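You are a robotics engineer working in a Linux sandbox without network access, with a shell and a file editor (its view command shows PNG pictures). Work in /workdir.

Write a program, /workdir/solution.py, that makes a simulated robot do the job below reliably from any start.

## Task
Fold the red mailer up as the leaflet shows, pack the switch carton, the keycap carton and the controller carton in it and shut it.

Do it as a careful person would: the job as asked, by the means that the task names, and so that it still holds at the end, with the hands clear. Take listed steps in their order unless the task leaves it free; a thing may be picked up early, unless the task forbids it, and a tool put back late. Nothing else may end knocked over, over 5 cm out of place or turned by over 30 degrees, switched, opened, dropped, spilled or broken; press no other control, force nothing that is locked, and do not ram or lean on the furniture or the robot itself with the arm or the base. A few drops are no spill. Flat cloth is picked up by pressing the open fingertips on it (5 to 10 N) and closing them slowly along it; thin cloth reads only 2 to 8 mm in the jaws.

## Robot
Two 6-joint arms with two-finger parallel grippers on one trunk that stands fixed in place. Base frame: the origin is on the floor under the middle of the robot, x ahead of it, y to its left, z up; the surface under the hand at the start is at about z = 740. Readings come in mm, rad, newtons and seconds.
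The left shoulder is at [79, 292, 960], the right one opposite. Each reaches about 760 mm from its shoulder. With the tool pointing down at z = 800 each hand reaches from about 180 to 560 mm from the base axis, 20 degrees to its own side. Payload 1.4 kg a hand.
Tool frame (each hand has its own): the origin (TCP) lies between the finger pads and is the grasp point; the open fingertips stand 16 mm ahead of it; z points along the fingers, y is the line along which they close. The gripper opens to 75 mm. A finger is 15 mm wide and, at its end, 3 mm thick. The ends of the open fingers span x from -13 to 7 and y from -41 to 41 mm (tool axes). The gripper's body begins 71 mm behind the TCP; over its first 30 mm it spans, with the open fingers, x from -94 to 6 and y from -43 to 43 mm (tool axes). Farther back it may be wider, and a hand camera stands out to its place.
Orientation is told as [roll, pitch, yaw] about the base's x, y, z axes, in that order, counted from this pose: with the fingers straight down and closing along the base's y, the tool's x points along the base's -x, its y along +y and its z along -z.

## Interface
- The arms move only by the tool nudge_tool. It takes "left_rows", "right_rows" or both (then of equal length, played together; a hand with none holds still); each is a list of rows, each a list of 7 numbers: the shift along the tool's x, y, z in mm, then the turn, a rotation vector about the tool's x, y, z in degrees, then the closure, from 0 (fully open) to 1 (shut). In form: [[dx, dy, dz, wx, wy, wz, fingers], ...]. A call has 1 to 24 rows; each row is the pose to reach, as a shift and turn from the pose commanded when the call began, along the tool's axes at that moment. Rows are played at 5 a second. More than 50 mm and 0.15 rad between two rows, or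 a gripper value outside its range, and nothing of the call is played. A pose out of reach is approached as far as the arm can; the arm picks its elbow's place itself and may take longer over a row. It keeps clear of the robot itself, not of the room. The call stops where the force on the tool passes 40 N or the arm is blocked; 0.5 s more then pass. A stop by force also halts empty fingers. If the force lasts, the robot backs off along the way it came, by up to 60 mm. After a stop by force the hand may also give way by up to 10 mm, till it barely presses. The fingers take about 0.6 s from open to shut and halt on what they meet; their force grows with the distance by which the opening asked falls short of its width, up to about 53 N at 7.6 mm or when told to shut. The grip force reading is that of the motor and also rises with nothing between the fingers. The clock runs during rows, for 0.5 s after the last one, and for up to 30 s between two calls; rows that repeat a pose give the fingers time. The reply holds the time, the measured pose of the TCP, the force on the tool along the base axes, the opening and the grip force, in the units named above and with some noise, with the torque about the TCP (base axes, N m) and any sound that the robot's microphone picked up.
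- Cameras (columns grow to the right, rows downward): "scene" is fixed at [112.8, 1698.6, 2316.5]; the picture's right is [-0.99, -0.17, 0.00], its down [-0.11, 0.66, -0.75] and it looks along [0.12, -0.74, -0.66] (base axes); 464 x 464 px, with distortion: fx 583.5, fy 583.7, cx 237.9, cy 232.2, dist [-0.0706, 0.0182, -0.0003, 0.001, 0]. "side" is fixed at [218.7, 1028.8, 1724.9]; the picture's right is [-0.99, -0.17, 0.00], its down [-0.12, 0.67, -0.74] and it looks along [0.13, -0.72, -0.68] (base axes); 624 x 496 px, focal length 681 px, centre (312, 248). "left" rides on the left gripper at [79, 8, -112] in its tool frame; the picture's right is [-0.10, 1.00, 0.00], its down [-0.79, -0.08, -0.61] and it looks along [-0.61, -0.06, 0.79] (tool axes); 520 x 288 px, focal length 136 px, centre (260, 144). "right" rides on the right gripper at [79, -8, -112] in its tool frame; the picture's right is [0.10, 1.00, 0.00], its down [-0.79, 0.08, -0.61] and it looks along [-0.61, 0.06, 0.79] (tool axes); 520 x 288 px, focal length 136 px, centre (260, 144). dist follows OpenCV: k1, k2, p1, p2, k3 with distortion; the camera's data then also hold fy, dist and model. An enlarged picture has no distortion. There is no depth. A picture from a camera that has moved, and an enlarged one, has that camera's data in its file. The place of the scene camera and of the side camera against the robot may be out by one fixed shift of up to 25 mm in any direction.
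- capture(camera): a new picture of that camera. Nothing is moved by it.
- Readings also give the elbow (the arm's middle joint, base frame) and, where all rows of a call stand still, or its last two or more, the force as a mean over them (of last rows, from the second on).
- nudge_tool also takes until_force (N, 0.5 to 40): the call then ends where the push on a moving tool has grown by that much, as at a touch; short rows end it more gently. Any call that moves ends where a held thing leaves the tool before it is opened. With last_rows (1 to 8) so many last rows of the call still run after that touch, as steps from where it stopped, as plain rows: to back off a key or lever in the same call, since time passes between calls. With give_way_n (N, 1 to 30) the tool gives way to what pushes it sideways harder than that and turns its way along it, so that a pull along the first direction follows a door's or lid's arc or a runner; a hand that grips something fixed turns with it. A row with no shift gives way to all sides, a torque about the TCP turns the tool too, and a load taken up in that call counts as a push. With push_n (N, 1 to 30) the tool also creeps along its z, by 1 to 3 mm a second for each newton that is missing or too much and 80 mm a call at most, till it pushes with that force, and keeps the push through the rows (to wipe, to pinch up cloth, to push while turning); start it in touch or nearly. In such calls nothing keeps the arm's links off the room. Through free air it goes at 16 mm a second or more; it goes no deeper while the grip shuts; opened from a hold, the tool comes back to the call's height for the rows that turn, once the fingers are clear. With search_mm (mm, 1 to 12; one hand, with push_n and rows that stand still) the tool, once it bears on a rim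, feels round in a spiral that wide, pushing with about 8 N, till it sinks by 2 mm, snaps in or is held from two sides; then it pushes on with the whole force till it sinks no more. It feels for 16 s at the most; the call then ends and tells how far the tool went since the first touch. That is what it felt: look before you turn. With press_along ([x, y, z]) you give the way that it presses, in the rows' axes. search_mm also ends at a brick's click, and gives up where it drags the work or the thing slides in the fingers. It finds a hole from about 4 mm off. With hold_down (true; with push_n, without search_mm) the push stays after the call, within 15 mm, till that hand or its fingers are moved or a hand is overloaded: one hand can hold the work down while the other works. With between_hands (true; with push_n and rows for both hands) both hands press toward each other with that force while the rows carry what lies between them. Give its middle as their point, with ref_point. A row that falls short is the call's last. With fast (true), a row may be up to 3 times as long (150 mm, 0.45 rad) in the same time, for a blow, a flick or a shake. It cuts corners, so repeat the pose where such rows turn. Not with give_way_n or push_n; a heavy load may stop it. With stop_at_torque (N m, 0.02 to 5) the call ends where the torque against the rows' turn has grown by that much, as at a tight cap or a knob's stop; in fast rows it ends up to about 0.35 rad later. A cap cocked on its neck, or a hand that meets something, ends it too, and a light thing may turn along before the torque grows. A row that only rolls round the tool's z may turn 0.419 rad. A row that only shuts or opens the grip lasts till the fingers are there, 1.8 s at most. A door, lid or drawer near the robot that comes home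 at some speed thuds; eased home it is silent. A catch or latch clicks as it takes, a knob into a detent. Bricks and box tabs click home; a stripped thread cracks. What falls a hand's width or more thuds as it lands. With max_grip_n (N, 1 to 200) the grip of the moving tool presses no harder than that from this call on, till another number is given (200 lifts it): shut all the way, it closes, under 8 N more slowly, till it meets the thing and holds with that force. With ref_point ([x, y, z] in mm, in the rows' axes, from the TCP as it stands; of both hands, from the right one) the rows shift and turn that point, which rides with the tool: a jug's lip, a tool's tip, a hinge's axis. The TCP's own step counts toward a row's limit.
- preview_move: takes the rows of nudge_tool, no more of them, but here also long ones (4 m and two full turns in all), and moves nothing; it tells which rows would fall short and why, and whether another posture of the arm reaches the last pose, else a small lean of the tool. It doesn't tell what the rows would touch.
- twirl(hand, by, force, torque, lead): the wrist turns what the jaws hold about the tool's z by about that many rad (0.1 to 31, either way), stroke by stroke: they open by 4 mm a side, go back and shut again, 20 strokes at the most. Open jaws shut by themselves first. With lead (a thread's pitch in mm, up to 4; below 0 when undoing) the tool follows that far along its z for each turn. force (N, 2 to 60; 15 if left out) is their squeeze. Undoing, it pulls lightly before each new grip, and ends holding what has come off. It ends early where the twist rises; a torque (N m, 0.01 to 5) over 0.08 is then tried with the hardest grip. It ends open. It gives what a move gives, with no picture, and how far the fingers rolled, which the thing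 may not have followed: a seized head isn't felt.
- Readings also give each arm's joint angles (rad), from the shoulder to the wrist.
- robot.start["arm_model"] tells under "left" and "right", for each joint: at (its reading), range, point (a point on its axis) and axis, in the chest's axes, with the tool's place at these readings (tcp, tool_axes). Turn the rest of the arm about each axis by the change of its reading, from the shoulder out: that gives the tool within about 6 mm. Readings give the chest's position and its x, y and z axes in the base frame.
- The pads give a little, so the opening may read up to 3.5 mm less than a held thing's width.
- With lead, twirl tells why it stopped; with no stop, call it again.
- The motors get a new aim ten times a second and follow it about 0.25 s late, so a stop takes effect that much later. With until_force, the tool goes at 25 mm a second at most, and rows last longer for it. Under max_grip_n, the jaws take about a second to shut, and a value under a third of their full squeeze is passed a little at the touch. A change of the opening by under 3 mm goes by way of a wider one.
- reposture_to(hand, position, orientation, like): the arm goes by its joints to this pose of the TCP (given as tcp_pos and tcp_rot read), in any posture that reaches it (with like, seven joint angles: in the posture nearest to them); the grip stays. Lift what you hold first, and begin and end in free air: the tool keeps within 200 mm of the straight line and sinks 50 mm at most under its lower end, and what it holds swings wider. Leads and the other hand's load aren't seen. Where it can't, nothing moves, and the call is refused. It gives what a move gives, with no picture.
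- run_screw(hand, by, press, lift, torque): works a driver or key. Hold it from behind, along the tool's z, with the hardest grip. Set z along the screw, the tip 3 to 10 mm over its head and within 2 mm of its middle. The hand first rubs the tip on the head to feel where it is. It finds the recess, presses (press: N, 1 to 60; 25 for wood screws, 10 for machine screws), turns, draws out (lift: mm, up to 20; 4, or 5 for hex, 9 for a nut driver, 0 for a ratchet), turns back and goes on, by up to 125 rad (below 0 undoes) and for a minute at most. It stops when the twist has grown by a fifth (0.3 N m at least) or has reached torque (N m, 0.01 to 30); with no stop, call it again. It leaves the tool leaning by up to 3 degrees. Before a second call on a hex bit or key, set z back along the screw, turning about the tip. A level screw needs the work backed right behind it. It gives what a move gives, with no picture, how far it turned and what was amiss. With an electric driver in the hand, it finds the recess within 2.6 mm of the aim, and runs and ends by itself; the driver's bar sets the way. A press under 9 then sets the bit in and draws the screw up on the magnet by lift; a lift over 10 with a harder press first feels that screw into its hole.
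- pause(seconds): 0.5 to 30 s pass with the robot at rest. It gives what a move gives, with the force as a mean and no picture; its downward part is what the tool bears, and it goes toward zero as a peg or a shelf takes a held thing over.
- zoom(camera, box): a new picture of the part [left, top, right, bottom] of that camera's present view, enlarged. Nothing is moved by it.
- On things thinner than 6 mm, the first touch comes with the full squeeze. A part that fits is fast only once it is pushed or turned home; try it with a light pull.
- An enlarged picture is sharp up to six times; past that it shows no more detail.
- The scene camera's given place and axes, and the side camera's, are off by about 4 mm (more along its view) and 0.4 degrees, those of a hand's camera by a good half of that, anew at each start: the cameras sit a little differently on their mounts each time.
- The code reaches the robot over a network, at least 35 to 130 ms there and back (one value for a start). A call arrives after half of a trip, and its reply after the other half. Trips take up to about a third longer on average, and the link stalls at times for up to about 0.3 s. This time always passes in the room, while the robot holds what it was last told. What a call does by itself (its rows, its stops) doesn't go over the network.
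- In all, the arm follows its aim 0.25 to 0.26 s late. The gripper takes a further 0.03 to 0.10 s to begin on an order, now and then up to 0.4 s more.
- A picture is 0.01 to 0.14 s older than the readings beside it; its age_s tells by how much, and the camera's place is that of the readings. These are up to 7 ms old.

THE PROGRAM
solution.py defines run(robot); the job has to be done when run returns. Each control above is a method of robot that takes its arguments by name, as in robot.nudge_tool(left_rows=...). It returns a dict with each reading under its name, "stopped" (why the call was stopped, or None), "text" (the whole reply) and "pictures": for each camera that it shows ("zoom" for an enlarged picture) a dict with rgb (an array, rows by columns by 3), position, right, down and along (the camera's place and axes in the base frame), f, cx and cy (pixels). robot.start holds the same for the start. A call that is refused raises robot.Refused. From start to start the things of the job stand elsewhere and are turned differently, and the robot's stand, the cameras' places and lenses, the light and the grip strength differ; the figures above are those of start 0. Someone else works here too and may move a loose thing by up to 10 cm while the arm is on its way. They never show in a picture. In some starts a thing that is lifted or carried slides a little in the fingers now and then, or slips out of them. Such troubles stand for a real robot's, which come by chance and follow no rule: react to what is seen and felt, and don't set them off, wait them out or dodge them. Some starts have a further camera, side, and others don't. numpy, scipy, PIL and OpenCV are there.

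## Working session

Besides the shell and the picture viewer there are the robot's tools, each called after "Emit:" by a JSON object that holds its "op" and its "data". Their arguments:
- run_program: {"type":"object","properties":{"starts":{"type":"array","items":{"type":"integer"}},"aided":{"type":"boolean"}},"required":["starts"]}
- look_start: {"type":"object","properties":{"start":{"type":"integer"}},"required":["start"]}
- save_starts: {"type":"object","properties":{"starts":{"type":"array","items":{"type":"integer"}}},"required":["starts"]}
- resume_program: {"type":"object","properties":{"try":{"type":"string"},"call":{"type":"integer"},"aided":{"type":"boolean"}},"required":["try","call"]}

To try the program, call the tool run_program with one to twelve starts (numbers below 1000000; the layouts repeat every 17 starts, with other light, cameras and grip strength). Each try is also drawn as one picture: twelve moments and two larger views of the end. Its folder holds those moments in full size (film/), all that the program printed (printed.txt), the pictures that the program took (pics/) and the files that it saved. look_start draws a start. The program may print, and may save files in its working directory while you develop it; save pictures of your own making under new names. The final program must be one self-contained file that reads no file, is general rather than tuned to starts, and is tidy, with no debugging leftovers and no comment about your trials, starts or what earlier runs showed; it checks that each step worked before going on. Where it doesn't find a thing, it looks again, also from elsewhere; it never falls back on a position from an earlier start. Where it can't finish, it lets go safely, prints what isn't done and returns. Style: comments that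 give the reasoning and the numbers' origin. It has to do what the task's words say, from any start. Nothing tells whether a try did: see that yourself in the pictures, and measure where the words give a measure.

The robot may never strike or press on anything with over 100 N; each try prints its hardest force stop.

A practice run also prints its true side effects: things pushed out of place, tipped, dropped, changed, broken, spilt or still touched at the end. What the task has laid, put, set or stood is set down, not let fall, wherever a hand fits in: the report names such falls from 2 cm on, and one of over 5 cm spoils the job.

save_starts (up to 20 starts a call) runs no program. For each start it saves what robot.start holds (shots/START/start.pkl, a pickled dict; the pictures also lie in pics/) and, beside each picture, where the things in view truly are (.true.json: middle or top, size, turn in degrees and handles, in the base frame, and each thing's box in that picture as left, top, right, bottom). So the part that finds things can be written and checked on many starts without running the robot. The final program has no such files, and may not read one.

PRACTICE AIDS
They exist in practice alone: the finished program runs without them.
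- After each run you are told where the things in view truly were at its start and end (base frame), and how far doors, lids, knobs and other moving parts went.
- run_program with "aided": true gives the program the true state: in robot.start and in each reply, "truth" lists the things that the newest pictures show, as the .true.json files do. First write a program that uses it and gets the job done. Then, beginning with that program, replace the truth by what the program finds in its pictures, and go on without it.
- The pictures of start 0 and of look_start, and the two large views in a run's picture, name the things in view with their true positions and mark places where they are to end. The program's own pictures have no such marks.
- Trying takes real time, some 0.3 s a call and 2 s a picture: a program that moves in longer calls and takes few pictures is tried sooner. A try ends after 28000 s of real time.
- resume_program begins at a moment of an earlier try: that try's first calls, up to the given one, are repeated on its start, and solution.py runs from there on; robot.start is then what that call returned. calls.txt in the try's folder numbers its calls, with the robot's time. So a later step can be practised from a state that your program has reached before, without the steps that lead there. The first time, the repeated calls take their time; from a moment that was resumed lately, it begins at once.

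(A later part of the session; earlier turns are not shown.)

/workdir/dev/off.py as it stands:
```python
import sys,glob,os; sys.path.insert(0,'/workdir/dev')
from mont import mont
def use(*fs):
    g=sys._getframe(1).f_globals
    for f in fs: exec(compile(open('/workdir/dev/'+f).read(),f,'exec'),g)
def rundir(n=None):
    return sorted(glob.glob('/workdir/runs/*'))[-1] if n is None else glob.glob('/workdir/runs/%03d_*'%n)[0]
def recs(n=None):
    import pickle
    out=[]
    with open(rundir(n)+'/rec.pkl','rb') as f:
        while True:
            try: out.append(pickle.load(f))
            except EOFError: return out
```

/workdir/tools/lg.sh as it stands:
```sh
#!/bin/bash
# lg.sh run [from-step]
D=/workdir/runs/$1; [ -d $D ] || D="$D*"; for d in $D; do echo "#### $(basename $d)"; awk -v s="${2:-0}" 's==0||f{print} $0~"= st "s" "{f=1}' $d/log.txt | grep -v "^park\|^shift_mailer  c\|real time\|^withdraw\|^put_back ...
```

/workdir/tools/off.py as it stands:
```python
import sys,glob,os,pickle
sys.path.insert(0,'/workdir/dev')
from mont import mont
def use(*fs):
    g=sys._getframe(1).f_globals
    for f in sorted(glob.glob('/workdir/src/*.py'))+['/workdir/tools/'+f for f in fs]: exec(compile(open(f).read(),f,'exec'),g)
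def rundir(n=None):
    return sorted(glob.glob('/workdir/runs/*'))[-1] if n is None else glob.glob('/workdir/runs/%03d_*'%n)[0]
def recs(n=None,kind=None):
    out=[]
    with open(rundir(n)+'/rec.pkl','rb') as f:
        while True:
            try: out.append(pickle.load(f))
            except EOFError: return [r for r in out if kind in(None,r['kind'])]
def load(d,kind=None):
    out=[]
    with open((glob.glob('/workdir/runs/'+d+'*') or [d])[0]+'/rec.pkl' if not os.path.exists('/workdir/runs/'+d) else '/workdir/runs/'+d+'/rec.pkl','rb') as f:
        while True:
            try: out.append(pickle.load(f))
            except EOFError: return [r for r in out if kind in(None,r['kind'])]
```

Emit:
{"op": "run_program", "data": {"starts": [2,17,18,24,26,31,32], "aided": true}}

```text
start 2: the program ran to its end; ended at 683 s after 348 calls; force stops 1, the hardest at 40 N; side effects: none; picture: runs/087_start2/film.png
truly, at the start (base frame, mm): red mailer middle [439.0, 47.0, 741.0], turned -107.0 degrees; switch carton middle [582.0, 276.0, 749.0], turned 173.0 degrees; red mailer inside top [443.0, 46.0, 743.0], turned -107.0 degrees; keycap carton middle [680.0, -217.0, 748.0], turned -28.0 degrees; controller carton middle [452.0, -271.0, 748.0], turned 31.0 degrees; red mailer front wall middle [362.0, 71.0, 741.0], turned to 0.0 degrees (shut 90.0, open 0.0); red mailer right inner wall middle [383.0, -131.0, 741.0], turned to -0.0 degrees (shut 90.0, open 0.0); red mailer right front ear middle [330.0, -37.0, 741.0], turned to -0.0 degrees (shut 90.0, open 0.0); red mailer right wall top middle [393.0, -101.0, 741.0], turned to -0.0 degrees (shut 90.0, open 0.0); red mailer right outer wall middle [402.0, -70.0, 741.0], turned to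 -0.0 degrees (shut 90.0, open 0.0); red mailer left front ear middle [397.0, 178.0, 741.0], turned to -0.0 degrees (shut 90.0, open 0.0); red mailer left outer wall middle [475.0, 164.0, 741.0], turned to -0.0 degrees (shut 90.0, open 0.0); red mailer right back ear middle [481.0, -84.0, 741.0], turned to 0.0 degrees (shut 90.0, open 0.0); red mailer left wall top middle [485.0, 195.0, 741.0], turned to -0.0 degrees (shut 90.0, open 0.0); red mailer back wall middle [516.0, 23.0, 741.0], turned to -0.0 degrees (shut 90.0, open 0.0); red mailer left inner wall middle [494.0, 225.0, 741.0], turned to -0.0 degrees (shut 90.0, open 0.0)
truly, at the end (base frame, mm): red mailer middle [427.0, -2.0, 741.0], turned -92.0 degrees; switch carton middle [485.0, 363.0, 749.0], turned 179.0 degrees; red mailer inside top [431.0, -2.0, 743.0], turned -92.0 degrees; keycap carton middle [466.0, -385.0, 748.0], turned -1.0 degrees; controller carton middle [357.0, -382.0, 748.0], turned 0.0 degrees; red mailer left wall top middle [431.0, 128.0, 790.0], turned to 29.3 degrees (shut 90.0, open 0.0); red mailer right lid wing middle [476.0, -106.0, 850.0], turned to -1.1 degrees (shut 90.0, open 0.0); red mailer left lid wing middle [481.0, 100.0, 850.0], turned to -0.1 degrees (shut 90.0, open 0.0); red mailer left inner wall middle [430.0, 105.0, 808.0], turned to 68.9 degrees (shut 90.0, open 0.0); red mailer right wall top middle [425.0, -92.0, 800.0], turned to 78.9 degrees (shut 90.0, open 0.0); red mailer left outer wall middle [431.0, 110.0, 764.0], turned to 51.2 degrees (shut 90.0, open 0.0); red mailer right outer wall middle [425.0, -95.0, 771.0], turned to 89.6 degrees (shut 90.0, open 0.0); red mailer right front ear middle [396.0, -91.0, 769.0], turned to 89.5 degrees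 (shut 90.0, open 0.0); red mailer left front ear middle [401.0, 90.0, 769.0], turned to 86.3 degrees (shut 90.0, open 0.0); red mailer right inner wall middle [425.0, -88.0, 773.0], turned to 100.3 degrees (shut 90.0, open 0.0); red mailer right back ear middle [453.0, -93.0, 769.0], turned to 89.5 degrees (shut 90.0, open 0.0)
truly, parts that move: red mailer front wall turns from 90 (shut) to 0 (open) degrees: 0 at the start, 0 to 139.2 on the way, 90 at the end; red mailer right inner wall turns from 90 (shut) to 0 (open) degrees: -0 at the start, -0 to 111.2 on the way, 100.3 at the end; red mailer right front ear turns from 90 (shut) to 0 (open) degrees: -0 at the start, -9.2 to 149.5 on the way, 89.5 at the end; red mailer right wall top turns from 90 (shut) to 0 (open) degrees: -0 at the start, -0.2 to 89.2 on the way, 78.9 at the end; red mailer right outer wall turns from 90 (shut) to 0 (open) degrees: -0 at the start, -0.1 to 90.5 on the way, 89.6 at the end; red mailer left front ear turns from 90 (shut) to 0 (open) degrees: -0 at the start, -9.2 to 145.9 on the way, 86.3 at the end; red mailer left outer wall turns from 90 (shut) to 0 (open) degrees: -0 at the start, -0.1 to 91.1 on the way, 51.2 at the end; red mailer right back ear turns from 90 (shut) to 0 (open) degrees: 0 at the start, -5.9 to 139.6 on the way, 89.5 at the end
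While trying to put the keycap carton aside: stopped in row 17 (right hand): the force on the tool passed its limit at 40 N (the readings are from after the stop); the commanded pose is now the measured one
While trying to roll the left side wall: stopped in row 24 (left hand): the held thing left the tool; the commanded pose is now the measured one
Stopped: could not roll the left side wall. Not done: roll the left side wall; pack the switch carton; pack the keycap carton; pack the controller carton; fold the tuck; lead the wings in; shut the lid

start 17: the program ran to its end; ended at 703 s after 353 calls; force stops 0; side effects: none; picture: runs/087_start17/film.png
truly, at the start (base frame, mm): red mailer middle [309.0, 72.0, 741.0], turned -105.0 degrees; switch carton middle [330.0, 392.0, 749.0], turned 172.0 degrees; red mailer inside top [313.0, 71.0, 743.0], turned -105.0 degrees; keycap carton middle [537.0, -183.0, 748.0], turned -163.0 degrees; controller carton middle [434.0, -224.0, 748.0], turned -14.0 degrees; red mailer right inner wall middle [262.0, -108.0, 741.0], turned to -0.0 degrees (shut 90.0, open 0.0); red mailer right wall top middle [270.0, -78.0, 741.0], turned to -0.0 degrees (shut 90.0, open 0.0); red mailer left outer wall middle [340.0, 190.0, 741.0], turned to -0.0 degrees (shut 90.0, open 0.0); red mailer left front ear middle [261.0, 201.0, 741.0], turned to -0.0 degrees (shut 90.0, open 0.0); red mailer right back ear middle [357.0, -57.0, 741.0], turned to 0.0 degrees (shut 90.0, open 0.0); red mailer right outer wall middle [278.0, -47.0, 741.0], turned to -0.0 degrees (shut 90.0, open 0.0); red mailer left wall top middle [349.0, 222.0, 741.0], turned to -0.0 degrees (shut 90.0, open 0.0); red mailer front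 wall middle [232.0, 92.0, 741.0], turned to 0.0 degrees (shut 90.0, open 0.0); red mailer left inner wall middle [357.0, 252.0, 741.0], turned to -0.0 degrees (shut 90.0, open 0.0); red mailer left back ear middle [414.0, 160.0, 741.0], turned to 0.0 degrees (shut 90.0, open 0.0); red mailer right lid wing middle [437.0, -69.0, 741.0], turned to 0.0 degrees (shut 90.0, open 0.0)
truly, at the end (base frame, mm): red mailer middle [408.0, -5.0, 741.0], turned -82.0 degrees; switch carton middle [400.0, 47.0, 752.0], turned -172.0 degrees; red mailer inside top [412.0, -5.0, 743.0], turned -82.0 degrees; keycap carton middle [416.0, -59.0, 751.0], turned -169.0 degrees; controller carton middle [407.0, -4.0, 751.0], turned 9.0 degrees; red mailer left wall top middle [395.0, 84.0, 800.0], turned to 89.2 degrees (shut 90.0, open 0.0); red mailer right wall top middle [420.0, -95.0, 800.0], turned to 88.8 degrees (shut 90.0, open 0.0); red mailer right front ear middle [388.0, -99.0, 771.0], turned to 89.4 degrees (shut 90.0, open 0.0); red mailer left outer wall middle [395.0, 87.0, 771.0], turned to 89.5 degrees (shut 90.0, open 0.0); red mailer left back ear middle [423.0, 88.0, 769.0], turned to 89.4 degrees (shut 90.0, open 0.0); red mailer right outer wall middle [421.0, -98.0, 771.0], turned to 89.6 degrees (shut 90.0, open 0.0); red mailer left inner wall middle [396.0, 80.0, 771.0], turned to 90.1 degrees (shut 90.0, open 0.0); red mailer left lid wing middle [397.0, 76.0, 776.0], turned to 88.9 degrees (shut 90.0, open 0.0); red mailer left front ear middle [363.0, 79.0, 771.0], turned to 89.4 degrees (shut 90.0, open 0.0); red mailer right inner wall middle [420.0, -92.0, 771.0], turned to 91.6 degrees (shut 90.0, open 0.0); red mailer right lid wing middle [420.0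, -87.0, 776.0], turned to 87.7 degrees (shut 90.0, open 0.0)
truly, parts that move: red mailer right inner wall turns from 90 (shut) to 0 (open) degrees: -0 at the start, -0 to 112.8 on the way, 91.6 at the end; red mailer right wall top turns from 90 (shut) to 0 (open) degrees: -0 at the start, -0.2 to 88.8 on the way, 88.8 at the end; red mailer left outer wall turns from 90 (shut) to 0 (open) degrees: -0 at the start, -0.1 to 90.4 on the way, 89.5 at the end; red mailer left front ear turns from 90 (shut) to 0 (open) degrees: -0 at the start, -10.1 to 150.5 on the way, 89.4 at the end; red mailer right back ear turns from 90 (shut) to 0 (open) degrees: 0 at the start, -6.7 to 141.5 on the way, 89.5 at the end; red mailer right outer wall turns from 90 (shut) to 0 (open) degrees: -0 at the start, -0 to 90.4 on the way, 89.6 at the end; red mailer left wall top turns from 90 (shut) to 0 (open) degrees: -0 at the start, -0.2 to 91.2 on the way, 89.2 at the end; red mailer front wall turns from 90 (shut) to 0 (open) degrees: 0 at the start, 0 to 139.7 on the way, 83.6 at the end
While trying to roll the right side wall: stopped in row 24 (right hand): the held thing left the tool; the commanded pose is now the measured one
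While trying to roll the left side wall: stopped in row 24 (left hand): the held thing left the tool; the commanded pose is now the measured one
The mailer is folded, packed and shut.

start 18: the program ran to its end; ended at 696 s after 355 calls; force stops 0; side effects: none; picture: runs/087_start18/film.png
truly, at the start (base frame, mm): red mailer middle [280.0, -50.0, 741.0], turned -65.0 degrees; switch carton middle [542.0, 194.0, 749.0], turned 102.0 degrees; red mailer inside top [284.0, -48.0, 743.0], turned -65.0 degrees; keycap carton middle [513.0, -329.0, 748.0], turned -41.0 degrees; controller carton middle [401.0, -313.0, 748.0], turned -67.0 degrees; red mailer left outer wall middle [228.0, 61.0, 741.0], turned to -0.0 degrees (shut 90.0, open 0.0); red mailer left back ear middle [303.0, 85.0, 741.0], turned to 0.0 degrees (shut 90.0, open 0.0); red mailer left wall top middle [214.0, 90.0, 741.0], turned to -0.0 degrees (shut 90.0, open 0.0); red mailer right inner wall middle [361.0, -218.0, 741.0], turned to -0.0 degrees (shut 90.0, open 0.0); red mailer right wall top middle [347.0, -190.0, 741.0], turned to -0.0 degrees (shut 90.0, open 0.0); red mailer right front ear middle [257.0, -186.0, 741.0], turned to -0.0 degrees (shut 90.0, open 0.0); red mailer right outer wall middle [333.0, -161.0, 741.0], turned to -0.0 degrees (shut 90.0, open 0.0); red mailer left inner wall middle [200.0, 118.0, 741.0], turned to -0.0 degrees (shut 90.0, open 0.0); red mailer back wall middle [353.0, -15.0, 741.0], turned to -0.0 degrees (shut 90.0, open 0.0); red mailer left front ear middle [161.0, 17.0, 741.0], turned to -0.0 degrees (shut 90.0, open 0.0); red mailer left lid wing middle [380.0, 112.0, 741.0], turned to 0.0 degrees (shut 90.0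, open 0.0)
truly, at the end (base frame, mm): red mailer middle [421.0, -6.0, 741.0], turned -88.0 degrees; switch carton middle [418.0, 46.0, 752.0], turned 1.0 degrees; red mailer inside top [425.0, -6.0, 743.0], turned -88.0 degrees; keycap carton middle [426.0, -57.0, 751.0], turned 4.0 degrees; controller carton middle [417.0, -4.0, 751.0], turned 3.0 degrees; red mailer left wall top middle [417.0, 84.0, 800.0], turned to 84.8 degrees (shut 90.0, open 0.0); red mailer right wall top middle [425.0, -97.0, 799.0], turned to 91.6 degrees (shut 90.0, open 0.0); red mailer left outer wall middle [417.0, 87.0, 771.0], turned to 89.5 degrees (shut 90.0, open 0.0); red mailer left front ear middle [385.0, 82.0, 771.0], turned to 89.4 degrees (shut 90.0, open 0.0); red mailer right front ear middle [393.0, -98.0, 771.0], turned to 89.4 degrees (shut 90.0, open 0.0); red mailer right outer wall middle [425.0, -100.0, 771.0], turned to 89.6 degrees (shut 90.0, open 0.0); red mailer left inner wall middle [417.0, 80.0, 772.0], turned to 94.4 degrees (shut 90.0, open 0.0); red mailer left lid wing middle [418.0, 76.0, 776.0], turned to 88.9 degrees (shut 90.0, open 0.0); red mailer left back ear middle [445.0, 85.0, 769.0], turned to 89.5 degrees (shut 90.0, open 0.0); red mailer right inner wall middle [424.0, -93.0, 771.0], turned to 88.8 degrees (shut 90.0, open 0.0); red mailer right lid wing middle [425.0, -89.0, 776.0], turned to 87.8 degrees (shut 90.0, open 0.0)
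truly, parts that move: red mailer left outer wall turns from 90 (shut) to 0 (open) degrees: -0 at the start, -0.1 to 90.4 on the way, 89.5 at the end; red mailer left back ear turns from 90 (shut) to 0 (open) degrees: 0 at the start, -6.7 to 140.3 on the way, 89.5 at the end; red mailer left wall top turns from 90 (shut) to 0 (open) degrees: -0 at the start, -0.2 to 92.7 on the way, 84.8 at the end; red mailer right inner wall turns from 90 (shut) to 0 (open) degrees: -0 at the start, -0 to 110.6 on the way, 88.8 at the end; red mailer right wall top turns from 90 (shut) to 0 (open) degrees: -0 at the start, -0.2 to 92.2 on the way, 91.6 at the end; red mailer right front ear turns from 90 (shut) to 0 (open) degrees: -0 at the start, -11.1 to 152.4 on the way, 89.4 at the end; red mailer right outer wall turns from 90 (shut) to 0 (open) degrees: -0 at the start, -0 to 90.4 on the way, 89.6 at the end; red mailer left inner wall turns from 90 (shut) to 0 (open) degrees: -0 at the start, -0 to 112.1 on the way, 94.4 at the end
While trying to roll the right side wall: stopped in row 24 (right hand): the held thing left the tool; the commanded pose is now the measured one
While trying to roll the left side wall: stopped in row 24 (left hand): the held thing left the tool; the commanded pose is now the measured one
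While trying to roll the left side wall: stopped in row 20 (left hand): the held thing left the tool; the commanded pose is now the measured one
The mailer is folded, packed and shut.

start 24: the program ran to its end; ended at 674 s after 324 calls; force stops 1, the hardest at 40 N; side effects: none; picture: runs/087_start24/film.png
truly, at the start (base frame, mm): red mailer middle [390.0, -100.0, 741.0], turned 30.0 degrees; switch carton middle [564.0, 121.0, 749.0], turned -76.0 degrees; red mailer inside top [388.0, -97.0, 743.0], turned 30.0 degrees; keycap carton middle [475.0, -419.0, 748.0], turned -166.0 degrees; controller carton middle [343.0, -302.0, 748.0], turned -64.0 degrees; red mailer lid middle [311.0, 39.0, 741.0], turned to -0.0 degrees (shut 90.0, open 0.0); red mailer tuck flap middle [274.0, 104.0, 741.0], turned to -0.0 degrees (shut 90.0, open 0.0); red mailer left lid wing middle [221.0, -12.0, 741.0], turned to 0.0 degrees (shut 90.0, open 0.0); red mailer left front ear middle [331.0, -224.0, 741.0], turned to -0.0 degrees (shut 90.0, open 0.0); red mailer back wall middle [350.0, -30.0, 741.0], turned to -0.0 degrees (shut 90.0, open 0.0); red mailer left outer wall middle [283.0, -161.0, 741.0], turned to -0.0 degrees (shut 90.0, open 0.0); red mailer left wall top middle [255.0, -177.0, 741.0], turned to -0.0 degrees (shut 90.0, open 0.0); red mailer left back ear middle [253.0, -87.0, 741.0], turned to 0.0 degrees (shut 90.0, open 0.0); red mailer left inner wall middle [228.0, -192.0, 741.0], turned to -0.0 degrees (shut 90.0, open 0.0); red mailer right lid wing middle [401.0, 90.0, 741.0], turned to 0.0 degrees (shut 90.0, open 0.0); red mailer front wall middle [429.0, -170.0, 741.0], turned to 0.0 degrees (shut 90.0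, open 0.0)
truly, at the end (base frame, mm): red mailer middle [394.0, -157.0, 741.0], turned -90.0 degrees; switch carton middle [471.0, 365.0, 749.0], turned -1.0 degrees; red mailer inside top [398.0, -157.0, 743.0], turned -90.0 degrees; keycap carton middle [475.0, -419.0, 748.0], turned -166.0 degrees; controller carton middle [352.0, -382.0, 748.0], turned -2.0 degrees; red mailer right inner wall middle [394.0, -271.0, 814.0], turned to 74.0 degrees (shut 90.0, open 0.0); red mailer right lid wing middle [473.0, -260.0, 846.0], turned to -1.1 degrees (shut 90.0, open 0.0); red mailer right wall top middle [394.0, -288.0, 790.0], turned to 6.2 degrees (shut 90.0, open 0.0); red mailer right front ear middle [362.0, -248.0, 771.0], turned to 88.4 degrees (shut 90.0, open 0.0); red mailer right back ear middle [431.0, -250.0, 774.0], turned to 81.7 degrees (shut 90.0, open 0.0); red mailer right outer wall middle [394.0, -269.0, 764.0], turned to 51.5 degrees (shut 90.0, open 0.0); red mailer lid middle [472.0, -157.0, 846.0], turned to -0.6 degrees (shut 90.0, open 0.0); red mailer tuck flap middle [492.0, -157.0, 919.0], turned to -0.7 degrees (shut 90.0, open 0.0); red mailer front wall middle [339.0, -157.0, 770.0], turned to 84.1 degrees (shut 90.0, open 0.0); red mailer back wall middle [452.0, -157.0, 770.0], turned to 75.7 degrees (shut 90.0, open 0.0); red mailer left lid wing middle [472.0, -54.0, 846.0], turned to 0.2 degrees (shut 90.0, open 0.0)
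truly, parts that move: red mailer lid turns from 90 (shut) to 0 (open) degrees: -0 at the start, -1.8 to 1.4 on the way, -0.6 at the end; red mailer tuck flap turns from 90 (shut) to 0 (open) degrees: -0 at the start, -1.2 to -0 on the way, -0.7 at the end; red mailer left lid wing turns from 90 (shut) to 0 (open) degrees: 0 at the start, 0 to 0.3 on the way, 0.2 at the end; red mailer left front ear turns from 90 (shut) to 0 (open) degrees: -0 at the start, -12.6 to 149.3 on the way, 85.8 at the end; red mailer back wall turns from 90 (shut) to 0 (open) degrees: -0 at the start, -0 to 89.1 on the way, 75.7 at the end; red mailer left outer wall turns from 90 (shut) to 0 (open) degrees: -0 at the start, -0.1 to 7.8 on the way, 6.7 at the end; red mailer left wall top turns from 90 (shut) to 0 (open) degrees: -0 at the start, -0.2 to 2.2 on the way, 2.2 at the end; red mailer left back ear turns from 90 (shut) to 0 (open) degrees: 0 at the start, -6.5 to 138.9 on the way, 79.9 at the end
While trying to roll the right side wall: stopped in row 24 (right hand): the held thing left the tool; the commanded pose is now the measured one
While trying to roll the right side wall: stopped in row 4 (right hand): the held thing left the tool; the commanded pose is now the measured one
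While trying to roll the right side wall: stopped in row 1 (left hand): the force on the tool passed its limit at 40 N (the readings are from after the stop); the commanded pose is now the measured one
While trying to roll the right side wall: stopped in row 6 (right hand): the held thing left the tool; the commanded pose is now the measured one
Stopped: the mailer does not look as expected. Not done: roll the right side wall; roll the left side wall; pack the switch carton; pack the keycap carton; pack the controller carton; fold the tuck; lead the wings in; shut the lid

start 26: the program ran to its end; ended at 637 s after 324 calls; force stops 0; side effects: none; picture: runs/087_start26/film.png
truly, at the start (base frame, mm): red mailer middle [262.0, 40.0, 741.0], turned -91.0 degrees; switch carton middle [326.0, 309.0, 749.0], turned -44.0 degrees; red mailer inside top [266.0, 40.0, 743.0], turned -91.0 degrees; keycap carton middle [530.0, -195.0, 748.0], turned -87.0 degrees; controller carton middle [358.0, -159.0, 748.0], turned 40.0 degrees; red mailer left back ear middle [343.0, 151.0, 741.0], turned to 0.0 degrees (shut 90.0, open 0.0); red mailer left lid wing middle [424.0, 140.0, 741.0], turned to 0.0 degrees (shut 90.0, open 0.0); red mailer left wall top middle [265.0, 195.0, 741.0], turned to -0.0 degrees (shut 90.0, open 0.0); red mailer right back ear middle [339.0, -74.0, 741.0], turned to 0.0 degrees (shut 90.0, open 0.0); red mailer left outer wall middle [264.0, 162.0, 741.0], turned to -0.0 degrees (shut 90.0, open 0.0); red mailer right inner wall middle [258.0, -146.0, 741.0], turned to -0.0 degrees (shut 90.0, open 0.0); red mailer left inner wall middle [266.0, 226.0, 741.0], turned to -0.0 degrees (shut 90.0, open 0.0);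 red mailer right wall top middle [259.0, -115.0, 741.0], turned to -0.0 degrees (shut 90.0, open 0.0); red mailer right lid wing middle [420.0, -66.0, 741.0], turned to 0.0 degrees (shut 90.0, open 0.0); red mailer right outer wall middle [260.0, -82.0, 741.0], turned to -0.0 degrees (shut 90.0, open 0.0); red mailer back wall middle [343.0, 38.0, 741.0], turned to -0.0 degrees (shut 90.0, open 0.0)
truly, at the end (base frame, mm): red mailer middle [437.0, -6.0, 741.0], turned -90.0 degrees; switch carton middle [437.0, 46.0, 752.0], turned -1.0 degrees; red mailer inside top [441.0, -6.0, 743.0], turned -90.0 degrees; keycap carton middle [435.0, -58.0, 751.0], turned -177.0 degrees; controller carton middle [434.0, -6.0, 751.0], turned 1.0 degrees; red mailer right wall top middle [437.0, -96.0, 800.0], turned to 89.6 degrees (shut 90.0, open 0.0); red mailer left wall top middle [437.0, 84.0, 800.0], turned to 74.7 degrees (shut 90.0, open 0.0); red mailer right outer wall middle [437.0, -99.0, 771.0], turned to 89.6 degrees (shut 90.0, open 0.0); red mailer left outer wall middle [437.0, 87.0, 771.0], turned to 89.7 degrees (shut 90.0, open 0.0); red mailer right front ear middle [405.0, -96.0, 771.0], turned to 89.4 degrees (shut 90.0, open 0.0); red mailer left front ear middle [405.0, 84.0, 771.0], turned to 89.4 degrees (shut 90.0, open 0.0); red mailer right inner wall middle [437.0, -93.0, 771.0], turned to 90.8 degrees (shut 90.0, open 0.0); red mailer left inner wall middle [437.0, 80.0, 773.0], turned to 104.4 degrees (shut 90.0, open 0.0); red mailer right lid wing middle [438.0, -89.0, 776.0], turned to 87.7 degrees (shut 90.0, open 0.0); red mailer left lid wing middle [438.0, 76.0, 776.0], turned to 88.9 degrees (shut 90.0, open 0.0); red mailer right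 back ear middle [465.0, -96.0, 769.0], turned to 89.5 degrees (shut 90.0, open 0.0)
truly, parts that move: red mailer left back ear turns from 90 (shut) to 0 (open) degrees: 0 at the start, -7 to 141.4 on the way, 89.5 at the end; red mailer left lid wing turns from 90 (shut) to 0 (open) degrees: 0 at the start, -0.6 to 92.1 on the way, 88.9 at the end; red mailer left wall top turns from 90 (shut) to 0 (open) degrees: -0 at the start, -0.2 to 91.8 on the way, 74.7 at the end; red mailer right back ear turns from 90 (shut) to 0 (open) degrees: 0 at the start, -7 to 141.6 on the way, 89.5 at the end; red mailer left outer wall turns from 90 (shut) to 0 (open) degrees: -0 at the start, -0.1 to 90.4 on the way, 89.7 at the end; red mailer right inner wall turns from 90 (shut) to 0 (open) degrees: -0 at the start, -0 to 111.3 on the way, 90.8 at the end; red mailer left inner wall turns from 90 (shut) to 0 (open) degrees: -0 at the start, -0.1 to 111.4 on the way, 104.4 at the end; red mailer right wall top turns from 90 (shut) to 0 (open) degrees: -0 at the start, -0.2 to 90.1 on the way, 89.6 at the end
While trying to roll the right side wall: stopped in row 24 (right hand): the held thing left the tool; the commanded pose is now the measured one
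While trying to roll the left side wall: stopped in row 24 (left hand): the held thing left the tool; the commanded pose is now the measured one
The mailer is folded, packed and shut.

start 31: the program ran to its end; ended at 631 s after 312 calls; force stops 0; side effects: none; picture: runs/087_start31/film.png
truly, at the start (base frame, mm): red mailer middle [320.0, -44.0, 741.0], turned -111.0 degrees; switch carton middle [536.0, 284.0, 749.0], turned 168.0 degrees; red mailer inside top [324.0, -45.0, 743.0], turned -111.0 degrees; keycap carton middle [541.0, -280.0, 748.0], turned -1.0 degrees; controller carton middle [357.0, -327.0, 748.0], turned -106.0 degrees; red mailer right lid wing middle [432.0, -198.0, 741.0], turned to 0.0 degrees (shut 90.0, open 0.0); red mailer right back ear middle [353.0, -177.0, 741.0], turned to 0.0 degrees (shut 90.0, open 0.0); red mailer right wall top middle [264.0, -188.0, 741.0], turned to -0.0 degrees (shut 90.0, open 0.0); red mailer right inner wall middle [253.0, -217.0, 741.0], turned to -0.0 degrees (shut 90.0, open 0.0); red mailer right outer wall middle [276.0, -158.0, 741.0], turned to -0.0 degrees (shut 90.0, open 0.0); red mailer lid middle [469.0, -102.0, 741.0], turned to -0.0 degrees (shut 90.0, open 0.0); red mailer left front ear middle [288.0, 90.0, 741.0], turned to -0.0 degrees (shut 90.0, open 0.0); red mailer back wall middle [396.0, -73.0, 741.0], turned to -0.0 degrees (shut 90.0, open 0.0); red mailer front wall middle [246.0, -15.0, 741.0], turned to 0.0 degrees (shut 90.0, open 0.0); red mailer left outer wall middle [365.0, 70.0, 741.0], turned to -0.0 degrees (shut 90.0, open 0.0); red mailer tuck flap middle [539.0, -129.0, 741.0], turned to -0.0 degrees (shut 90.0, open 0.0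)
truly, at the end (base frame, mm): red mailer middle [428.0, 8.0, 741.0], turned -88.0 degrees; switch carton middle [481.0, 378.0, 749.0], turned -180.0 degrees; red mailer inside top [432.0, 8.0, 743.0], turned -88.0 degrees; keycap carton middle [480.0, -373.0, 748.0], turned 0.0 degrees; controller carton middle [368.0, -372.0, 748.0], turned 180.0 degrees; red mailer left wall top middle [424.0, 137.0, 790.0], turned to 31.1 degrees (shut 90.0, open 0.0); red mailer left lid wing middle [481.0, 112.0, 850.0], turned to 0.0 degrees (shut 90.0, open 0.0); red mailer left inner wall middle [425.0, 114.0, 809.0], turned to 64.9 degrees (shut 90.0, open 0.0); red mailer right lid wing middle [488.0, -94.0, 850.0], turned to -1.0 degrees (shut 90.0, open 0.0); red mailer right wall top middle [431.0, -83.0, 800.0], turned to 87.0 degrees (shut 90.0, open 0.0); red mailer left outer wall middle [425.0, 119.0, 764.0], turned to 51.4 degrees (shut 90.0, open 0.0); red mailer right outer wall middle [431.0, -86.0, 771.0], turned to 89.5 degrees (shut 90.0, open 0.0); red mailer left front ear middle [395.0, 98.0, 770.0], turned to 86.8 degrees (shut 90.0, open 0.0); red mailer right inner wall middle [431.0, -79.0, 772.0], turned to 92.2 degrees (shut 90.0, open 0.0); red mailer left back ear middle [456.0, 100.0, 770.0], turned to 84.6 degrees (shut 90.0, open 0.0); red mailer right back ear middle [461.0, -82.0, 770.0], turned to 89.4 degrees (shut 90.0, open 0.0)
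truly, parts that move: red mailer right lid wing turns from 90 (shut) to 0 (open) degrees: 0 at the start, -1.2 to 16.6 on the way, -1 at the end; red mailer right back ear turns from 90 (shut) to 0 (open) degrees: 0 at the start, -6.8 to 141.5 on the way, 89.4 at the end; red mailer right wall top turns from 90 (shut) to 0 (open) degrees: -0 at the start, -0.2 to 93.4 on the way, 87 at the end; red mailer right inner wall turns from 90 (shut) to 0 (open) degrees: -0 at the start, -0 to 110.9 on the way, 92.2 at the end; red mailer right outer wall turns from 90 (shut) to 0 (open) degrees: -0 at the start, -0 to 90.4 on the way, 89.5 at the end; red mailer lid turns from 90 (shut) to 0 (open) degrees: -0 at the start, -1.8 to 1.4 on the way, -0.6 at the end; red mailer left front ear turns from 90 (shut) to 0 (open) degrees: -0 at the start, -12 to 151.6 on the way, 86.8 at the end; red mailer back wall turns from 90 (shut) to 0 (open) degrees: -0 at the start, -0 to 89.2 on the way, 87.9 at the end
While trying to roll the left side wall: stopped in row 24 (left hand): the held thing left the tool; the commanded pose is now the measured one
Stopped: could not roll the left side wall. Not done: roll the left side wall; pack the switch carton; pack the keycap carton; pack the controller carton; fold the tuck; lead the wings in; shut the lid

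start 32: the program ran to its end; ended at 457 s after 225 calls; force stops 0; side effects: none; picture: runs/087_start32/film.png
truly, at the start (base frame, mm): red mailer middle [411.0, 97.0, 741.0], turned -89.0 degrees; switch carton middle [637.0, 331.0, 749.0], turned -59.0 degrees; red mailer inside top [415.0, 97.0, 743.0], turned -89.0 degrees; keycap carton middle [496.0, -133.0, 748.0], turned 67.0 degrees; controller carton middle [586.0, -184.0, 748.0], turned 20.0 degrees; red mailer right inner wall middle [415.0, -90.0, 741.0], turned to -0.0 degrees (shut 90.0, open 0.0); red mailer right front ear middle [334.0, -18.0, 741.0], turned to -0.0 degrees (shut 90.0, open 0.0); red mailer right wall top middle [415.0, -58.0, 741.0], turned to -0.0 degrees (shut 90.0, open 0.0); red mailer left front ear middle [329.0, 207.0, 741.0], turned to -0.0 degrees (shut 90.0, open 0.0); red mailer right outer wall middle [414.0, -26.0, 741.0], turned to -0.0 degrees (shut 90.0, open 0.0); red mailer front wall middle [331.0, 95.0, 741.0], turned to 0.0 degrees (shut 90.0, open 0.0); red mailer left outer wall middle [408.0, 219.0, 741.0], turned to -0.0 degrees (shut 90.0, open 0.0); red mailer left wall top middle [407.0, 252.0, 741.0], turned to -0.0 degrees (shut 90.0, open 0.0); red mailer left inner wall middle [406.0, 283.0, 741.0], turned to -0.0 degrees (shut 90.0, open 0.0); red mailer right back ear middle [493.0, -14.0, 741.0], turned to 0.0 degrees (shut 90.0, open 0.0); red mailer left back ear middle [487.0, 211.0, 741.0], turned to 0.0 degrees (shut 90.0, open 0.0)
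truly, at the end (base frame, mm): red mailer middle [453.0, -136.0, 741.0], turned -85.0 degrees; switch carton middle [481.0, 376.0, 749.0], turned 0.0 degrees; red mailer inside top [457.0, -136.0, 743.0], turned -85.0 degrees; keycap carton middle [486.0, -374.0, 748.0], turned 0.0 degrees; controller carton middle [369.0, -375.0, 748.0], turned 0.0 degrees; red mailer right wall top middle [460.0, -226.0, 801.0], turned to 69.6 degrees (shut 90.0, open 0.0); red mailer right lid wing middle [529.0, -233.0, 848.0], turned to -1.1 degrees (shut 90.0, open 0.0); red mailer right front ear middle [428.0, -229.0, 772.0], turned to 89.5 degrees (shut 90.0, open 0.0); red mailer right inner wall middle [460.0, -222.0, 774.0], turned to 109.0 degrees (shut 90.0, open 0.0); red mailer right outer wall middle [461.0, -229.0, 771.0], turned to 89.8 degrees (shut 90.0, open 0.0); red mailer right back ear middle [494.0, -223.0, 772.0], turned to 89.4 degrees (shut 90.0, open 0.0); red mailer lid middle [520.0, -131.0, 848.0], turned to -0.1 degrees (shut 90.0, open 0.0); red mailer tuck flap middle [532.0, -129.0, 923.0], turned to -0.9 degrees (shut 90.0, open 0.0); red mailer front wall middle [397.0, -141.0, 770.0], turned to 82.1 degrees (shut 90.0, open 0.0); red mailer back wall middle [508.0, -132.0, 770.0], turned to 81.4 degrees (shut 90.0, open 0.0); red mailer left lid wing middle [511.0, -28.0, 849.0], turned to 0.0 degrees (shut 90.0, open 0.0)
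truly, parts that move: red mailer right inner wall turns from 90 (shut) to 0 (open) degrees: -0 at the start, -0 to 111.2 on the way, 109 at the end; red mailer right front ear turns from 90 (shut) to 0 (open) degrees: -0 at the start, -14.9 to 149.6 on the way, 89.5 at the end; red mailer right wall top turns from 90 (shut) to 0 (open) degrees: -0 at the start, -0.2 to 96.6 on the way, 69.6 at the end; red mailer left front ear turns from 90 (shut) to 0 (open) degrees: -0 at the start, -14.9 to 150.9 on the way, 57.6 at the end; red mailer right outer wall turns from 90 (shut) to 0 (open) degrees: -0 at the start, -0 to 90.4 on the way, 89.8 at the end; red mailer front wall turns from 90 (shut) to 0 (open) degrees: 0 at the start, 0 to 142 on the way, 82.1 at the end; red mailer left outer wall turns from 90 (shut) to 0 (open) degrees: -0 at the start, -2.4 to 11.6 on the way, -2.4 at the end; red mailer left wall top turns from 90 (shut) to 0 (open) degrees: -0 at the start, -0.2 to 1 on the way, 0.8 at the end
Stopped: the mailer does not look as expected. Not done: roll the right side wall; roll the left side wall; pack the switch carton; pack the keycap carton; pack the controller carton; fold the tuck; lead the wings in; shut the lid
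```

```bash
cd /workdir; W=330 tools/lg.sh 087 7 | grep -v "^pick\|in_tray\|^pack" | cut -c1-330
```

```text
#### 087_start17

fold_ears right c169  > c176 [0.008 @426 2 -90 front=77/78? back=69/70? rfe=87/88 rbe=81/81 [st8
fold_ears left c186  > c193 [0.007 @426 1 -90 front=78/78? back=69/69? lfe=89/87 lbe=82/81? [st9 <207 click>
XX roll_side right call 208 stopped in row 24 (right hand): the held thing left the tool;) > c223 [0.011 @434 -2 -88 front=83/83? back=87/88? ro=90/90 rbe=81/89 rw=6/-1 [st10 <234 click>
XX roll_side left call 235 stopped in row 24 (left hand): the held thing left the tool;) > c250 [0.013 @440 1 -88 front=84/84? back=87/88? lo=90/90 lbe=82/89 rbe=81/89? rw=6/-1 [st11
fold_tuck  c302  > c305 [0.025 @427 -5 -89 tuck=49/49? lbe=82/89? rbe=81/89 [st15
lead_wings_in  c316  > c319 [0.012 @402 -2 -83 lid=17/14? tuck=47/49? lbe=82/89 lw=48/51 rbe=81/89? rw=49/51
lead_wings_in  c330  > c333 [0.007 @400 -2 -80 lid=33/32? tuck=39/40? lbe=82/89 lw=88/86 rbe=81/89? rw=94/86 [st16
shut_lid  c350  > c353 [0.006 @401 -2 -80 lid=99/91? tuck=84/88? lbe=82/89 lw=85/89 rbe=81/90? rw=94/88 [st17

#### 087_start18

fold_ears right c149  > c156 [0.006 @435 4 -94 front=76/77? back=69/69? rfe=90/88 rbe=80/81 [st8
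fold_ears left c166  > c173 [0.008 @434 3 -94 front=78/78? back=69/69? lfe=91/88 lbe=79/81? [st9 <187 click>
XX roll_side right call 188 stopped in row 24 (right hand): the held thing left the tool;) > c203 [0.01 @445 -6 -90 front=84/84? back=87/87? ro=89/90 rbe=80/89 [st10 > c210 [0.02 @425 -0 -90 rbe=80/89? <221 click>
XX roll_side left call 222 stopped in row 24 (left hand): the held thing left the tool;) > c237 [0.017 @426 12 -89 front=83/84? back=87/87? lo=49/51 rbe=80/89? <250 click>
XX roll_side left call 251 stopped in row 20 (left hand): the held thing left the tool;) > c266 [0.017 @431 20 -89 front=86/86? back=87/87? lo=89/90 lbe=79/89 rbe=80/89? [st11 > c273 [0.022 @425 -0 -89 lbe=79/89 rbe=80/89?
fold_tuck  c318  > c321 [0.023 @431 -3 -89 lid=3/0? tuck=48/49? lbe=79/89? rbe=80/89 rw=8/7 [st15
lead_wings_in  c332  > c335 [0.003 @428 -5 -87 lid=36/34? tuck=40/42? lbe=79/89 lw=84/86 rbe=80/89? rw=84/86 [st16
shut_lid  c352  > c355 [0.005 @429 -5 -88 lid=95/91? tuck=83/88? lbe=79/90 lw=84/89 rbe=80/90? rw=84/88 [st17

#### 087_start2

fold_ears right c190  > c197 [0.017 @428 3 -90 front=77/77? back=69/69? rfe=86/86 rbe=80/80 [st8
fold_ears left c207  > c214 [0.018 @427 2 -90 front=77/78? back=70/70? lfe=89/84 lbe=84/83? [st9 <228 click>
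roll_side right c230 click > c237 [0.005 @431 8 -89 front=83/83? back=87/88? ro=89/90 rw=8/-1 [st10 <248 click>
XX roll_side left call 249 stopped in row 24 (left hand): the held thing left the tool;) > c264 [0.003 @414 52 -85 front=83/83? back=87/88? lo=49/51 rw=8/-1 > c271 [0.009 @424 -0 -90 rw=8/-1
roll_side left c287  > c294 [0.006 @425 4 -90 front=86/87? back=87/88? lo=50/51 rw=8/-1
roll_side left c310  > c317 [0.005 @427 6 -90 front=90/90? back=87/88? lo=50/51 rw=8/-1
roll_side left c333  > c340 [0.008 @430 9 -90 front=91/90? back=90/91? lo=51/51 rw=8/-1

#### 087_start24

fold_ears right c179  > c186 [0.015 @430 1 -90 front=77/78? back=69/70? rfe=88/88 rbe=81/82 [st8
fold_ears left c196  > c203 [0.017 @430 -0 -90 front=78/79? back=70/70? lfe=88/86 lbe=80/80? [st9 <217 click>
XX roll_side right call 218 stopped in row 24 (right hand): the held thing left the tool;) > c233 [0.014 @422 -37 -91 front=85/84? back=79/80? ro=49/50 > c239 [0.03 @422 -6 -91
XX roll_side right call 251 stopped in row 4 (right hand): the held thing left the tool;) > c266 [0.023 @424 -11 -92 front=84/84? back=79/80? ro=48/51 rw=7/-1
XX roll_side right call 270 stopped in row 1 (left hand):  40 N > c285 [0.023 @423 -11 -95 front=84/84? back=82/81? ro=47/50
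XX roll_side right call 297 stopped in row 6 (right hand): the held thing left the tool;)
XX look  call 316 the mailer does not look as expected)

#### 087_start26

fold_ears right c154  > c161 [0.004 @426 3 -91 front=77/78? back=69/70? rfe=86/87 rbe=81/82 [st8
fold_ears left c171  > c178 [0.004 @426 -0 -91 front=77/78? back=69/70? lfe=88/88 lbe=81/81? [st9 <192 click>
XX roll_side right call 193 stopped in row 24 (right hand): the held thing left the tool;) > c208 [0.007 @435 -4 -88 front=84/84? back=88/89? ro=91/90 rbe=81/89 rw=7/-1 [st10 <219 click>
XX roll_side left call 220 stopped in row 24 (left hand): the held thing left the tool;) > c235 [0.015 @431 22 -86 front=85/84? back=88/89? lo=91/90 lbe=81/90 rbe=81/89? rw=7/-1 [st11 > c242 [0.017 @425 2 -89 lbe=81/90 rbe=81/89? rw=7/-1
fold_tuck  c287  > c290 [0.016 @430 -1 -89 lid=4/0? tuck=49/49? lbe=81/90? rbe=81/89 [st15
lead_wings_in  c301  > c304 [0.004 @431 -2 -90 lid=38/37? tuck=43/44? lbe=81/90? lw=86/87 rbe=81/89 rw=87/87 [st16
shut_lid  c321  > c324 [0.005 @431 -3 -90 lid=95/91? tuck=84/88? lbe=81/90? lw=86/89 rbe=81/90 rw=87/88 [st17

#### 087_start31

fold_ears right c154  > c161 [0.017 @431 1 -92 front=77/78? back=70/71? rfe=88/89 rbe=81/82 [st8
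fold_ears left c171  > c178 [0.023 @431 1 -92 front=78/79? back=69/70? lfe=89/88 lbe=82/82? [st9 <192 click>
roll_side right c194 click > c201 [0.007 @434 5 -91 front=84/84? back=88/89? ro=88/90 rw=7/-1 [st10 <212 click>
XX roll_side left call 213 stopped in row 24 (left hand): the held thing left the tool;) > c228 [0.013 @418 44 -86 front=86/85? back=87/89? lo=50/51 rw=7/-1 > c235 [0.014 @424 -0 -89 rw=7/-1
roll_side left c251  > c258 [0.011 @423 3 -89 front=87/87? back=87/88? lo=50/51 rw=7/-1
roll_side left c274  > c281 [0.01 @424 5 -89 front=87/88? back=88/88? lo=51/51 rw=7/-1
roll_side left c297  > c304 [0.01 @425 6 -88 front=88/87? back=88/88? lo=50/51 rw=7/-1

#### 087_start32

fold_ears right c163  > c170 [0.01 @430 2 -91 front=79/80? back=69/70? rfe=87/86 rbe=82/82 [st8
fold_ears left c180  > c187 [0.01 @430 2 -91 front=79/80? back=69/70? lfe=91/87 lbe=82/80? [st9 <203 click>
roll_side right c206 click
XX look  call 217 the mailer does not look as expected)
```

```bash
cd /workdir; cat tools/mv.py; for a in "087_start17 205 209" "087_start2 226 231" "087_start2 246 252" "087_start32 201 207"; do echo $a; python3 tools/mv.py $a ro rt ri lo lt li; done; grep -n "" runs/087_start32/calls.txt | sed -n 203,208p | cut -c1-200
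```

```text
from off import *
use('hooks.py')
d,a,b=sys.argv[1],int(sys.argv[2]),int(sys.argv[3]); keep=sys.argv[4].split(',') if len(sys.argv)>4 else None
for r in load(d,'move'):
    if a<=r['call']<=b:
        tr=r['r'].get('truth',[]); T={short(LONG.get(e['name'].replace('red mailer ',''),e['name'].replace('red mailer ',''))):round(e['now']) for e in tr if 'now' in e and abs(e['now'])>1}
        m=[e for e in tr if e['name']=='red mailer']
        print(r['call'],'%.0f'%r['r']['t'],*[tuple(apply(inv(r['box'])@r['true'][h],TIP).round().astype(int).tolist()) for h in HANDS],'w%.0f/%.0f'%(r['r']['left_gripper_width'],r['r']['right_gripper_width']),'F%.0f/%.0f'%(r['r']['left_force'][2],r['r']['right_force'][2]),
          ' '.join('%s=%d'%kv for kv in sorted(T.items()) if keep is None or kv[0] in keep),'|',*(('%.0f %.0f %.0f y%.0f t%s'%(*m[0]['centre'],m[0]['yaw'],m[0].get('tilt')),) if m else ()))
087_start17 205 209
205 420 (-94, 10, 2) (86, 2, 19) w2/9 F18/2 ro=90 | 437 2 741 y-90 t0
206 422 (-94, 10, 2) (84, 2, 19) w2/10 F19/1 ro=90 | 438 2 741 y-90 t0
207 423 (-94, 10, 2) (85, -1, 12) w2/10 F18/8 ro=90 | 438 2 741 y-90 t0
208 429 (-92, 21, 10) (100, -32, 81) w2/5 F0/-1 ro=90 | 446 -2 744 y-89 t2
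209 431 (-92, 19, 9) (103, -35, 80) w2/34 F0/0 ro=90 | 444 -2 743 y-89 t2
087_start2 226 231
226 443 (-98, 8, 2) (84, -1, 20) w3/9 F18/2 ro=90 | 427 0 741 y-90 t0
227 444 (-98, 8, 2) (83, -2, 20) w3/10 F19/0 ro=90 | 427 0 741 y-90 t0
228 445 (-98, 8, 2) (84, -2, 17) w3/10 F16/13 ro=90 | 427 0 741 y-90 t0
229 451 (-97, 8, 2) (130, -50, 109) w3/5 F18/-0 ro=90 | 427 0 741 y-90 t0
230 454 (-119, -16, 92) (130, -52, 108) w26/5 F-1/0 ro=90 | 428 -1 741 y-90 t0
231 455 (-241, -22, 150) (240, -17, 151) w0/0 F-1/1 ro=90 | 428 -1 741 y-90 t0
087_start2 246 252
246 487 (-88, -3, 19) (93, 14, 5) w9/10 F3/19 ro=90 | 429 -4 741 y-91 t0
247 488 (-88, -4, 19) (93, 14, 5) w10/10 F3/19 ro=90 | 429 -4 741 y-91 t0
248 490 (-88, -6, 12) (93, 14, 5) w11/10 F10/20 ro=90 | 429 -3 741 y-91 t0
249 496 (-126, -57, 107) (40, 9, 9) w6/9 F1/-0 ro=90 | 411 49 758 y-85 t10
250 498 (-126, -56, 107) (44, 6, 7) w6/39 F-1/0 ro=90 | 412 42 741 y-86 t0
251 500 (-127, -56, 107) (59, -42, 68) w6/39 F-0/-0 ro=90 | 412 42 741 y-86 t0
252 501 (-127, -57, 106) (59, -42, 68) w36/39 F0/-0 ro=90 | 412 42 741 y-86 t0
087_start32 201 207
201 400 (-96, 10, 2) (85, -4, 15) w2/9 F18/12 ro=90 | 439 7 741 y-90 t0
202 401 (-96, 10, 2) (86, -9, 11) w2/9 F18/22 ro=90 | 439 7 741 y-90 t0
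203 402 (-96, 9, 1) (86, -8, 11) w2/12 F20/24 ro=90 | 439 7 741 y-90 t0
204 408 (-96, 10, 2) (88, -40, 47) w2/9 F20/-4 ro=90 | 440 7 741 y-91 t0
205 410 (-51, 0, 4) (121, -61, 90) w3/14 F17/-11 ro=89 | 421 -40 762 y-94 t12
206 413 (-115, -11, 93) (130, -56, 107) w26/9 F-2/-2 ro=90 | 421 -29 809 y-90 t8
207 414 (-241, -28, 149) (244, -16, 146) w0/9 F0/-0 ro=90 | 455 -145 846 y-90 t12
203:203 402.4 s nudge_tool
204:204 408.1 s nudge_tool
205:205 409.8 s nudge_tool
206:206 412.6 s nudge_tool
207:207 414.3 s nudge_tool
208:208 414.3 s capture
```

```bash
cd /workdir; sed -n 226,252p runs/087_start31/calls.txt | tr '\n' ';'; echo; python3 tools/mv.py 087_start31 234 251 lo,lt,li,lfe,lbe,front,back;  python3 tools/mv.py 087_start31 201 213 lo,lt,li,lfe,lbe,front,back
```

```text
226 461.1 s capture;227 461.1 s capture;228 463.7 s nudge_tool;229 469.7 s nudge_tool;230 472.1 s nudge_tool;231 473.9 s nudge_tool;232 476.1 s nudge_tool;233 477.8 s nudge_tool;234 477.9 s capture;235 478.0 s capture;236 482.1 s nudge_tool;237 484.1 s nudge_tool;238 487.0 s nudge_tool;239 488.0 s nudge_tool;240 489.4 s nudge_tool;241 491.5 s nudge_tool;242 496.2 s nudge_tool;243 497.6 s nudge_tool;244 499.4 s nudge_tool;245 500.8 s nudge_tool;246 502.5 s nudge_tool;247 503.7 s nudge_tool;248 505.0 s nudge_tool;249 511.0 s nudge_tool;250 512.2 s nudge_tool;251 515.0 s nudge_tool;252 516.9 s nudge_tool;
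236 482 (-240, -18, 149) (91, 11, 2) w0/30 F-0/19 back=89 front=85 lt=41 | 426 1 741 y-90 t0
237 484 (-240, -18, 149) (90, 11, 2) w0/9 F0/20 back=89 front=85 lt=41 | 427 2 742 y-90 t0
238 487 (-245, -10, 14) (91, 15, 6) w0/9 F1/6 back=89 front=84 lo=50 lt=41 | 426 1 754 y-90 t8
239 488 (-194, -8, 8) (91, 15, 6) w0/9 F0/6 back=89 front=84 lfe=87 lo=50 lt=41 | 426 1 754 y-90 t8
240 489 (-190, -9, 20) (89, 10, 3) w0/9 F-1/19 back=89 front=85 li=64 lo=50 lt=41 | 426 1 741 y-89 t0
241 492 (-98, -11, 44) (89, 11, 3) w0/9 F0/18 lbe=89 lfe=89 li=64 lo=89 lt=41 | 426 1 741 y-89 t0
242 496 (-73, -15, 40) (89, 11, 3) w44/9 F7/18 front=88 lbe=91 lfe=113 li=115 lo=90 lt=8 | 426 1 741 y-89 t0
243 498 (-81, -9, 12) (89, 11, 3) w31/9 F1/19 front=87 lbe=90 lfe=90 li=103 lo=90 lt=54 | 426 1 741 y-89 t0
244 499 (-92, -6, 11) (90, 11, 3) w8/9 F0/19 front=87 lbe=90 lfe=90 li=118 lo=90 lt=62 | 426 1 741 y-89 t0
245 501 (-91, -7, 13) (90, 11, 3) w10/9 F0/20 front=87 lbe=90 lfe=90 li=116 lo=90 lt=63 | 426 1 743 y-89 t1
246 502 (-91, -8, 8) (89, 11, 3) w10/9 F8/18 front=87 lbe=90 lfe=90 li=116 lo=90 lt=64 | 426 1 741 y-89 t0
247 504 (-92, -12, 5) (90, 11, 2) w10/9 F22/19 front=87 lbe=90 lfe=90 li=115 lo=90 lt=65 | 426 1 741 y-89 t0
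248 505 (-92, -12, 5) (91, 11, 2) w13/9 F22/18 front=87 lbe=90 lfe=90 li=109 lo=90 lt=71 | 426 1 741 y-89 t0
249 511 (-91, -27, 63) (90, 11, 2) w6/9 F5/20 lbe=86 lfe=86 li=80 lo=58 lt=40 | 426 1 741 y-89 t0
250 512 (-129, -50, 110) (90, 11, 2) w6/9 F-0/20 back=88 front=87 lfe=86 li=65 lt=31 | 426 1 741 y-89 t0
251 515 (-130, -50, 110) (115, -13, 91) w6/26 F-0/0 lfe=86 li=65 lo=51 lt=31 | 426 4 741 y-89 t0
201 408 (-239, -27, 150) (242, -14, 150) w0/0 F-0/0 lbe=82 lfe=88 | 437 6 741 y-91 t0
202 416 (-235, -27, 150) (92, 11, 2) w0/30 F0/18 back=89 front=84 | 437 6 741 y-91 t0
203 418 (-235, -27, 150) (91, 10, 2) w0/8 F-0/18 back=89 front=84 | 437 7 742 y-91 t0
204 421 (-244, -10, 14) (91, 14, 7) w0/8 F1/5 back=89 front=84 | 437 6 753 y-91 t7
205 422 (-194, -9, 8) (91, 14, 7) w0/8 F1/5 back=89 front=84 | 437 6 753 y-91 t7
206 424 (-191, -10, 17) (90, 10, 2) w0/9 F-1/19 back=89 front=84 li=7 lo=12 lt=7 | 437 7 741 y-91 t0
207 426 (-99, -11, 41) (92, 10, 2) w0/9 F-0/19 lbe=89 lfe=88 li=1 lo=84 lt=2 | 437 5 741 y-91 t0
208 430 (-72, -10, 34) (92, 10, 2) w43/9 F2/18 front=84 lbe=90 lfe=90 li=34 lo=90 lt=94 | 437 5 741 y-91 t0
209 432 (-77, -3, 15) (92, 10, 2) w32/9 F3/19 front=85 lbe=90 lfe=90 li=60 lo=90 lt=94 | 437 5 741 y-91 t0
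210 434 (-90, -1, 16) (93, 10, 2) w8/9 F1/19 front=85 lbe=90 lfe=90 li=111 lo=90 lt=69 | 438 4 741 y-91 t0
211 435 (-88, -1, 17) (92, 10, 2) w10/9 F-0/20 front=85 lbe=90 lfe=90 li=109 lo=90 lt=71 | 438 4 742 y-91 t0
212 437 (-89, -4, 10) (92, 10, 2) w10/8 F10/18 front=85 lbe=90 lfe=90 li=101 lo=90 lt=80 | 438 4 741 y-91 t0
213 443 (-128, -55, 102) (46, 9, 10) w4/8 F-0/-1 lbe=85 lfe=87 li=64 lo=52 lt=41 | 424 50 756 y-86 t8
```

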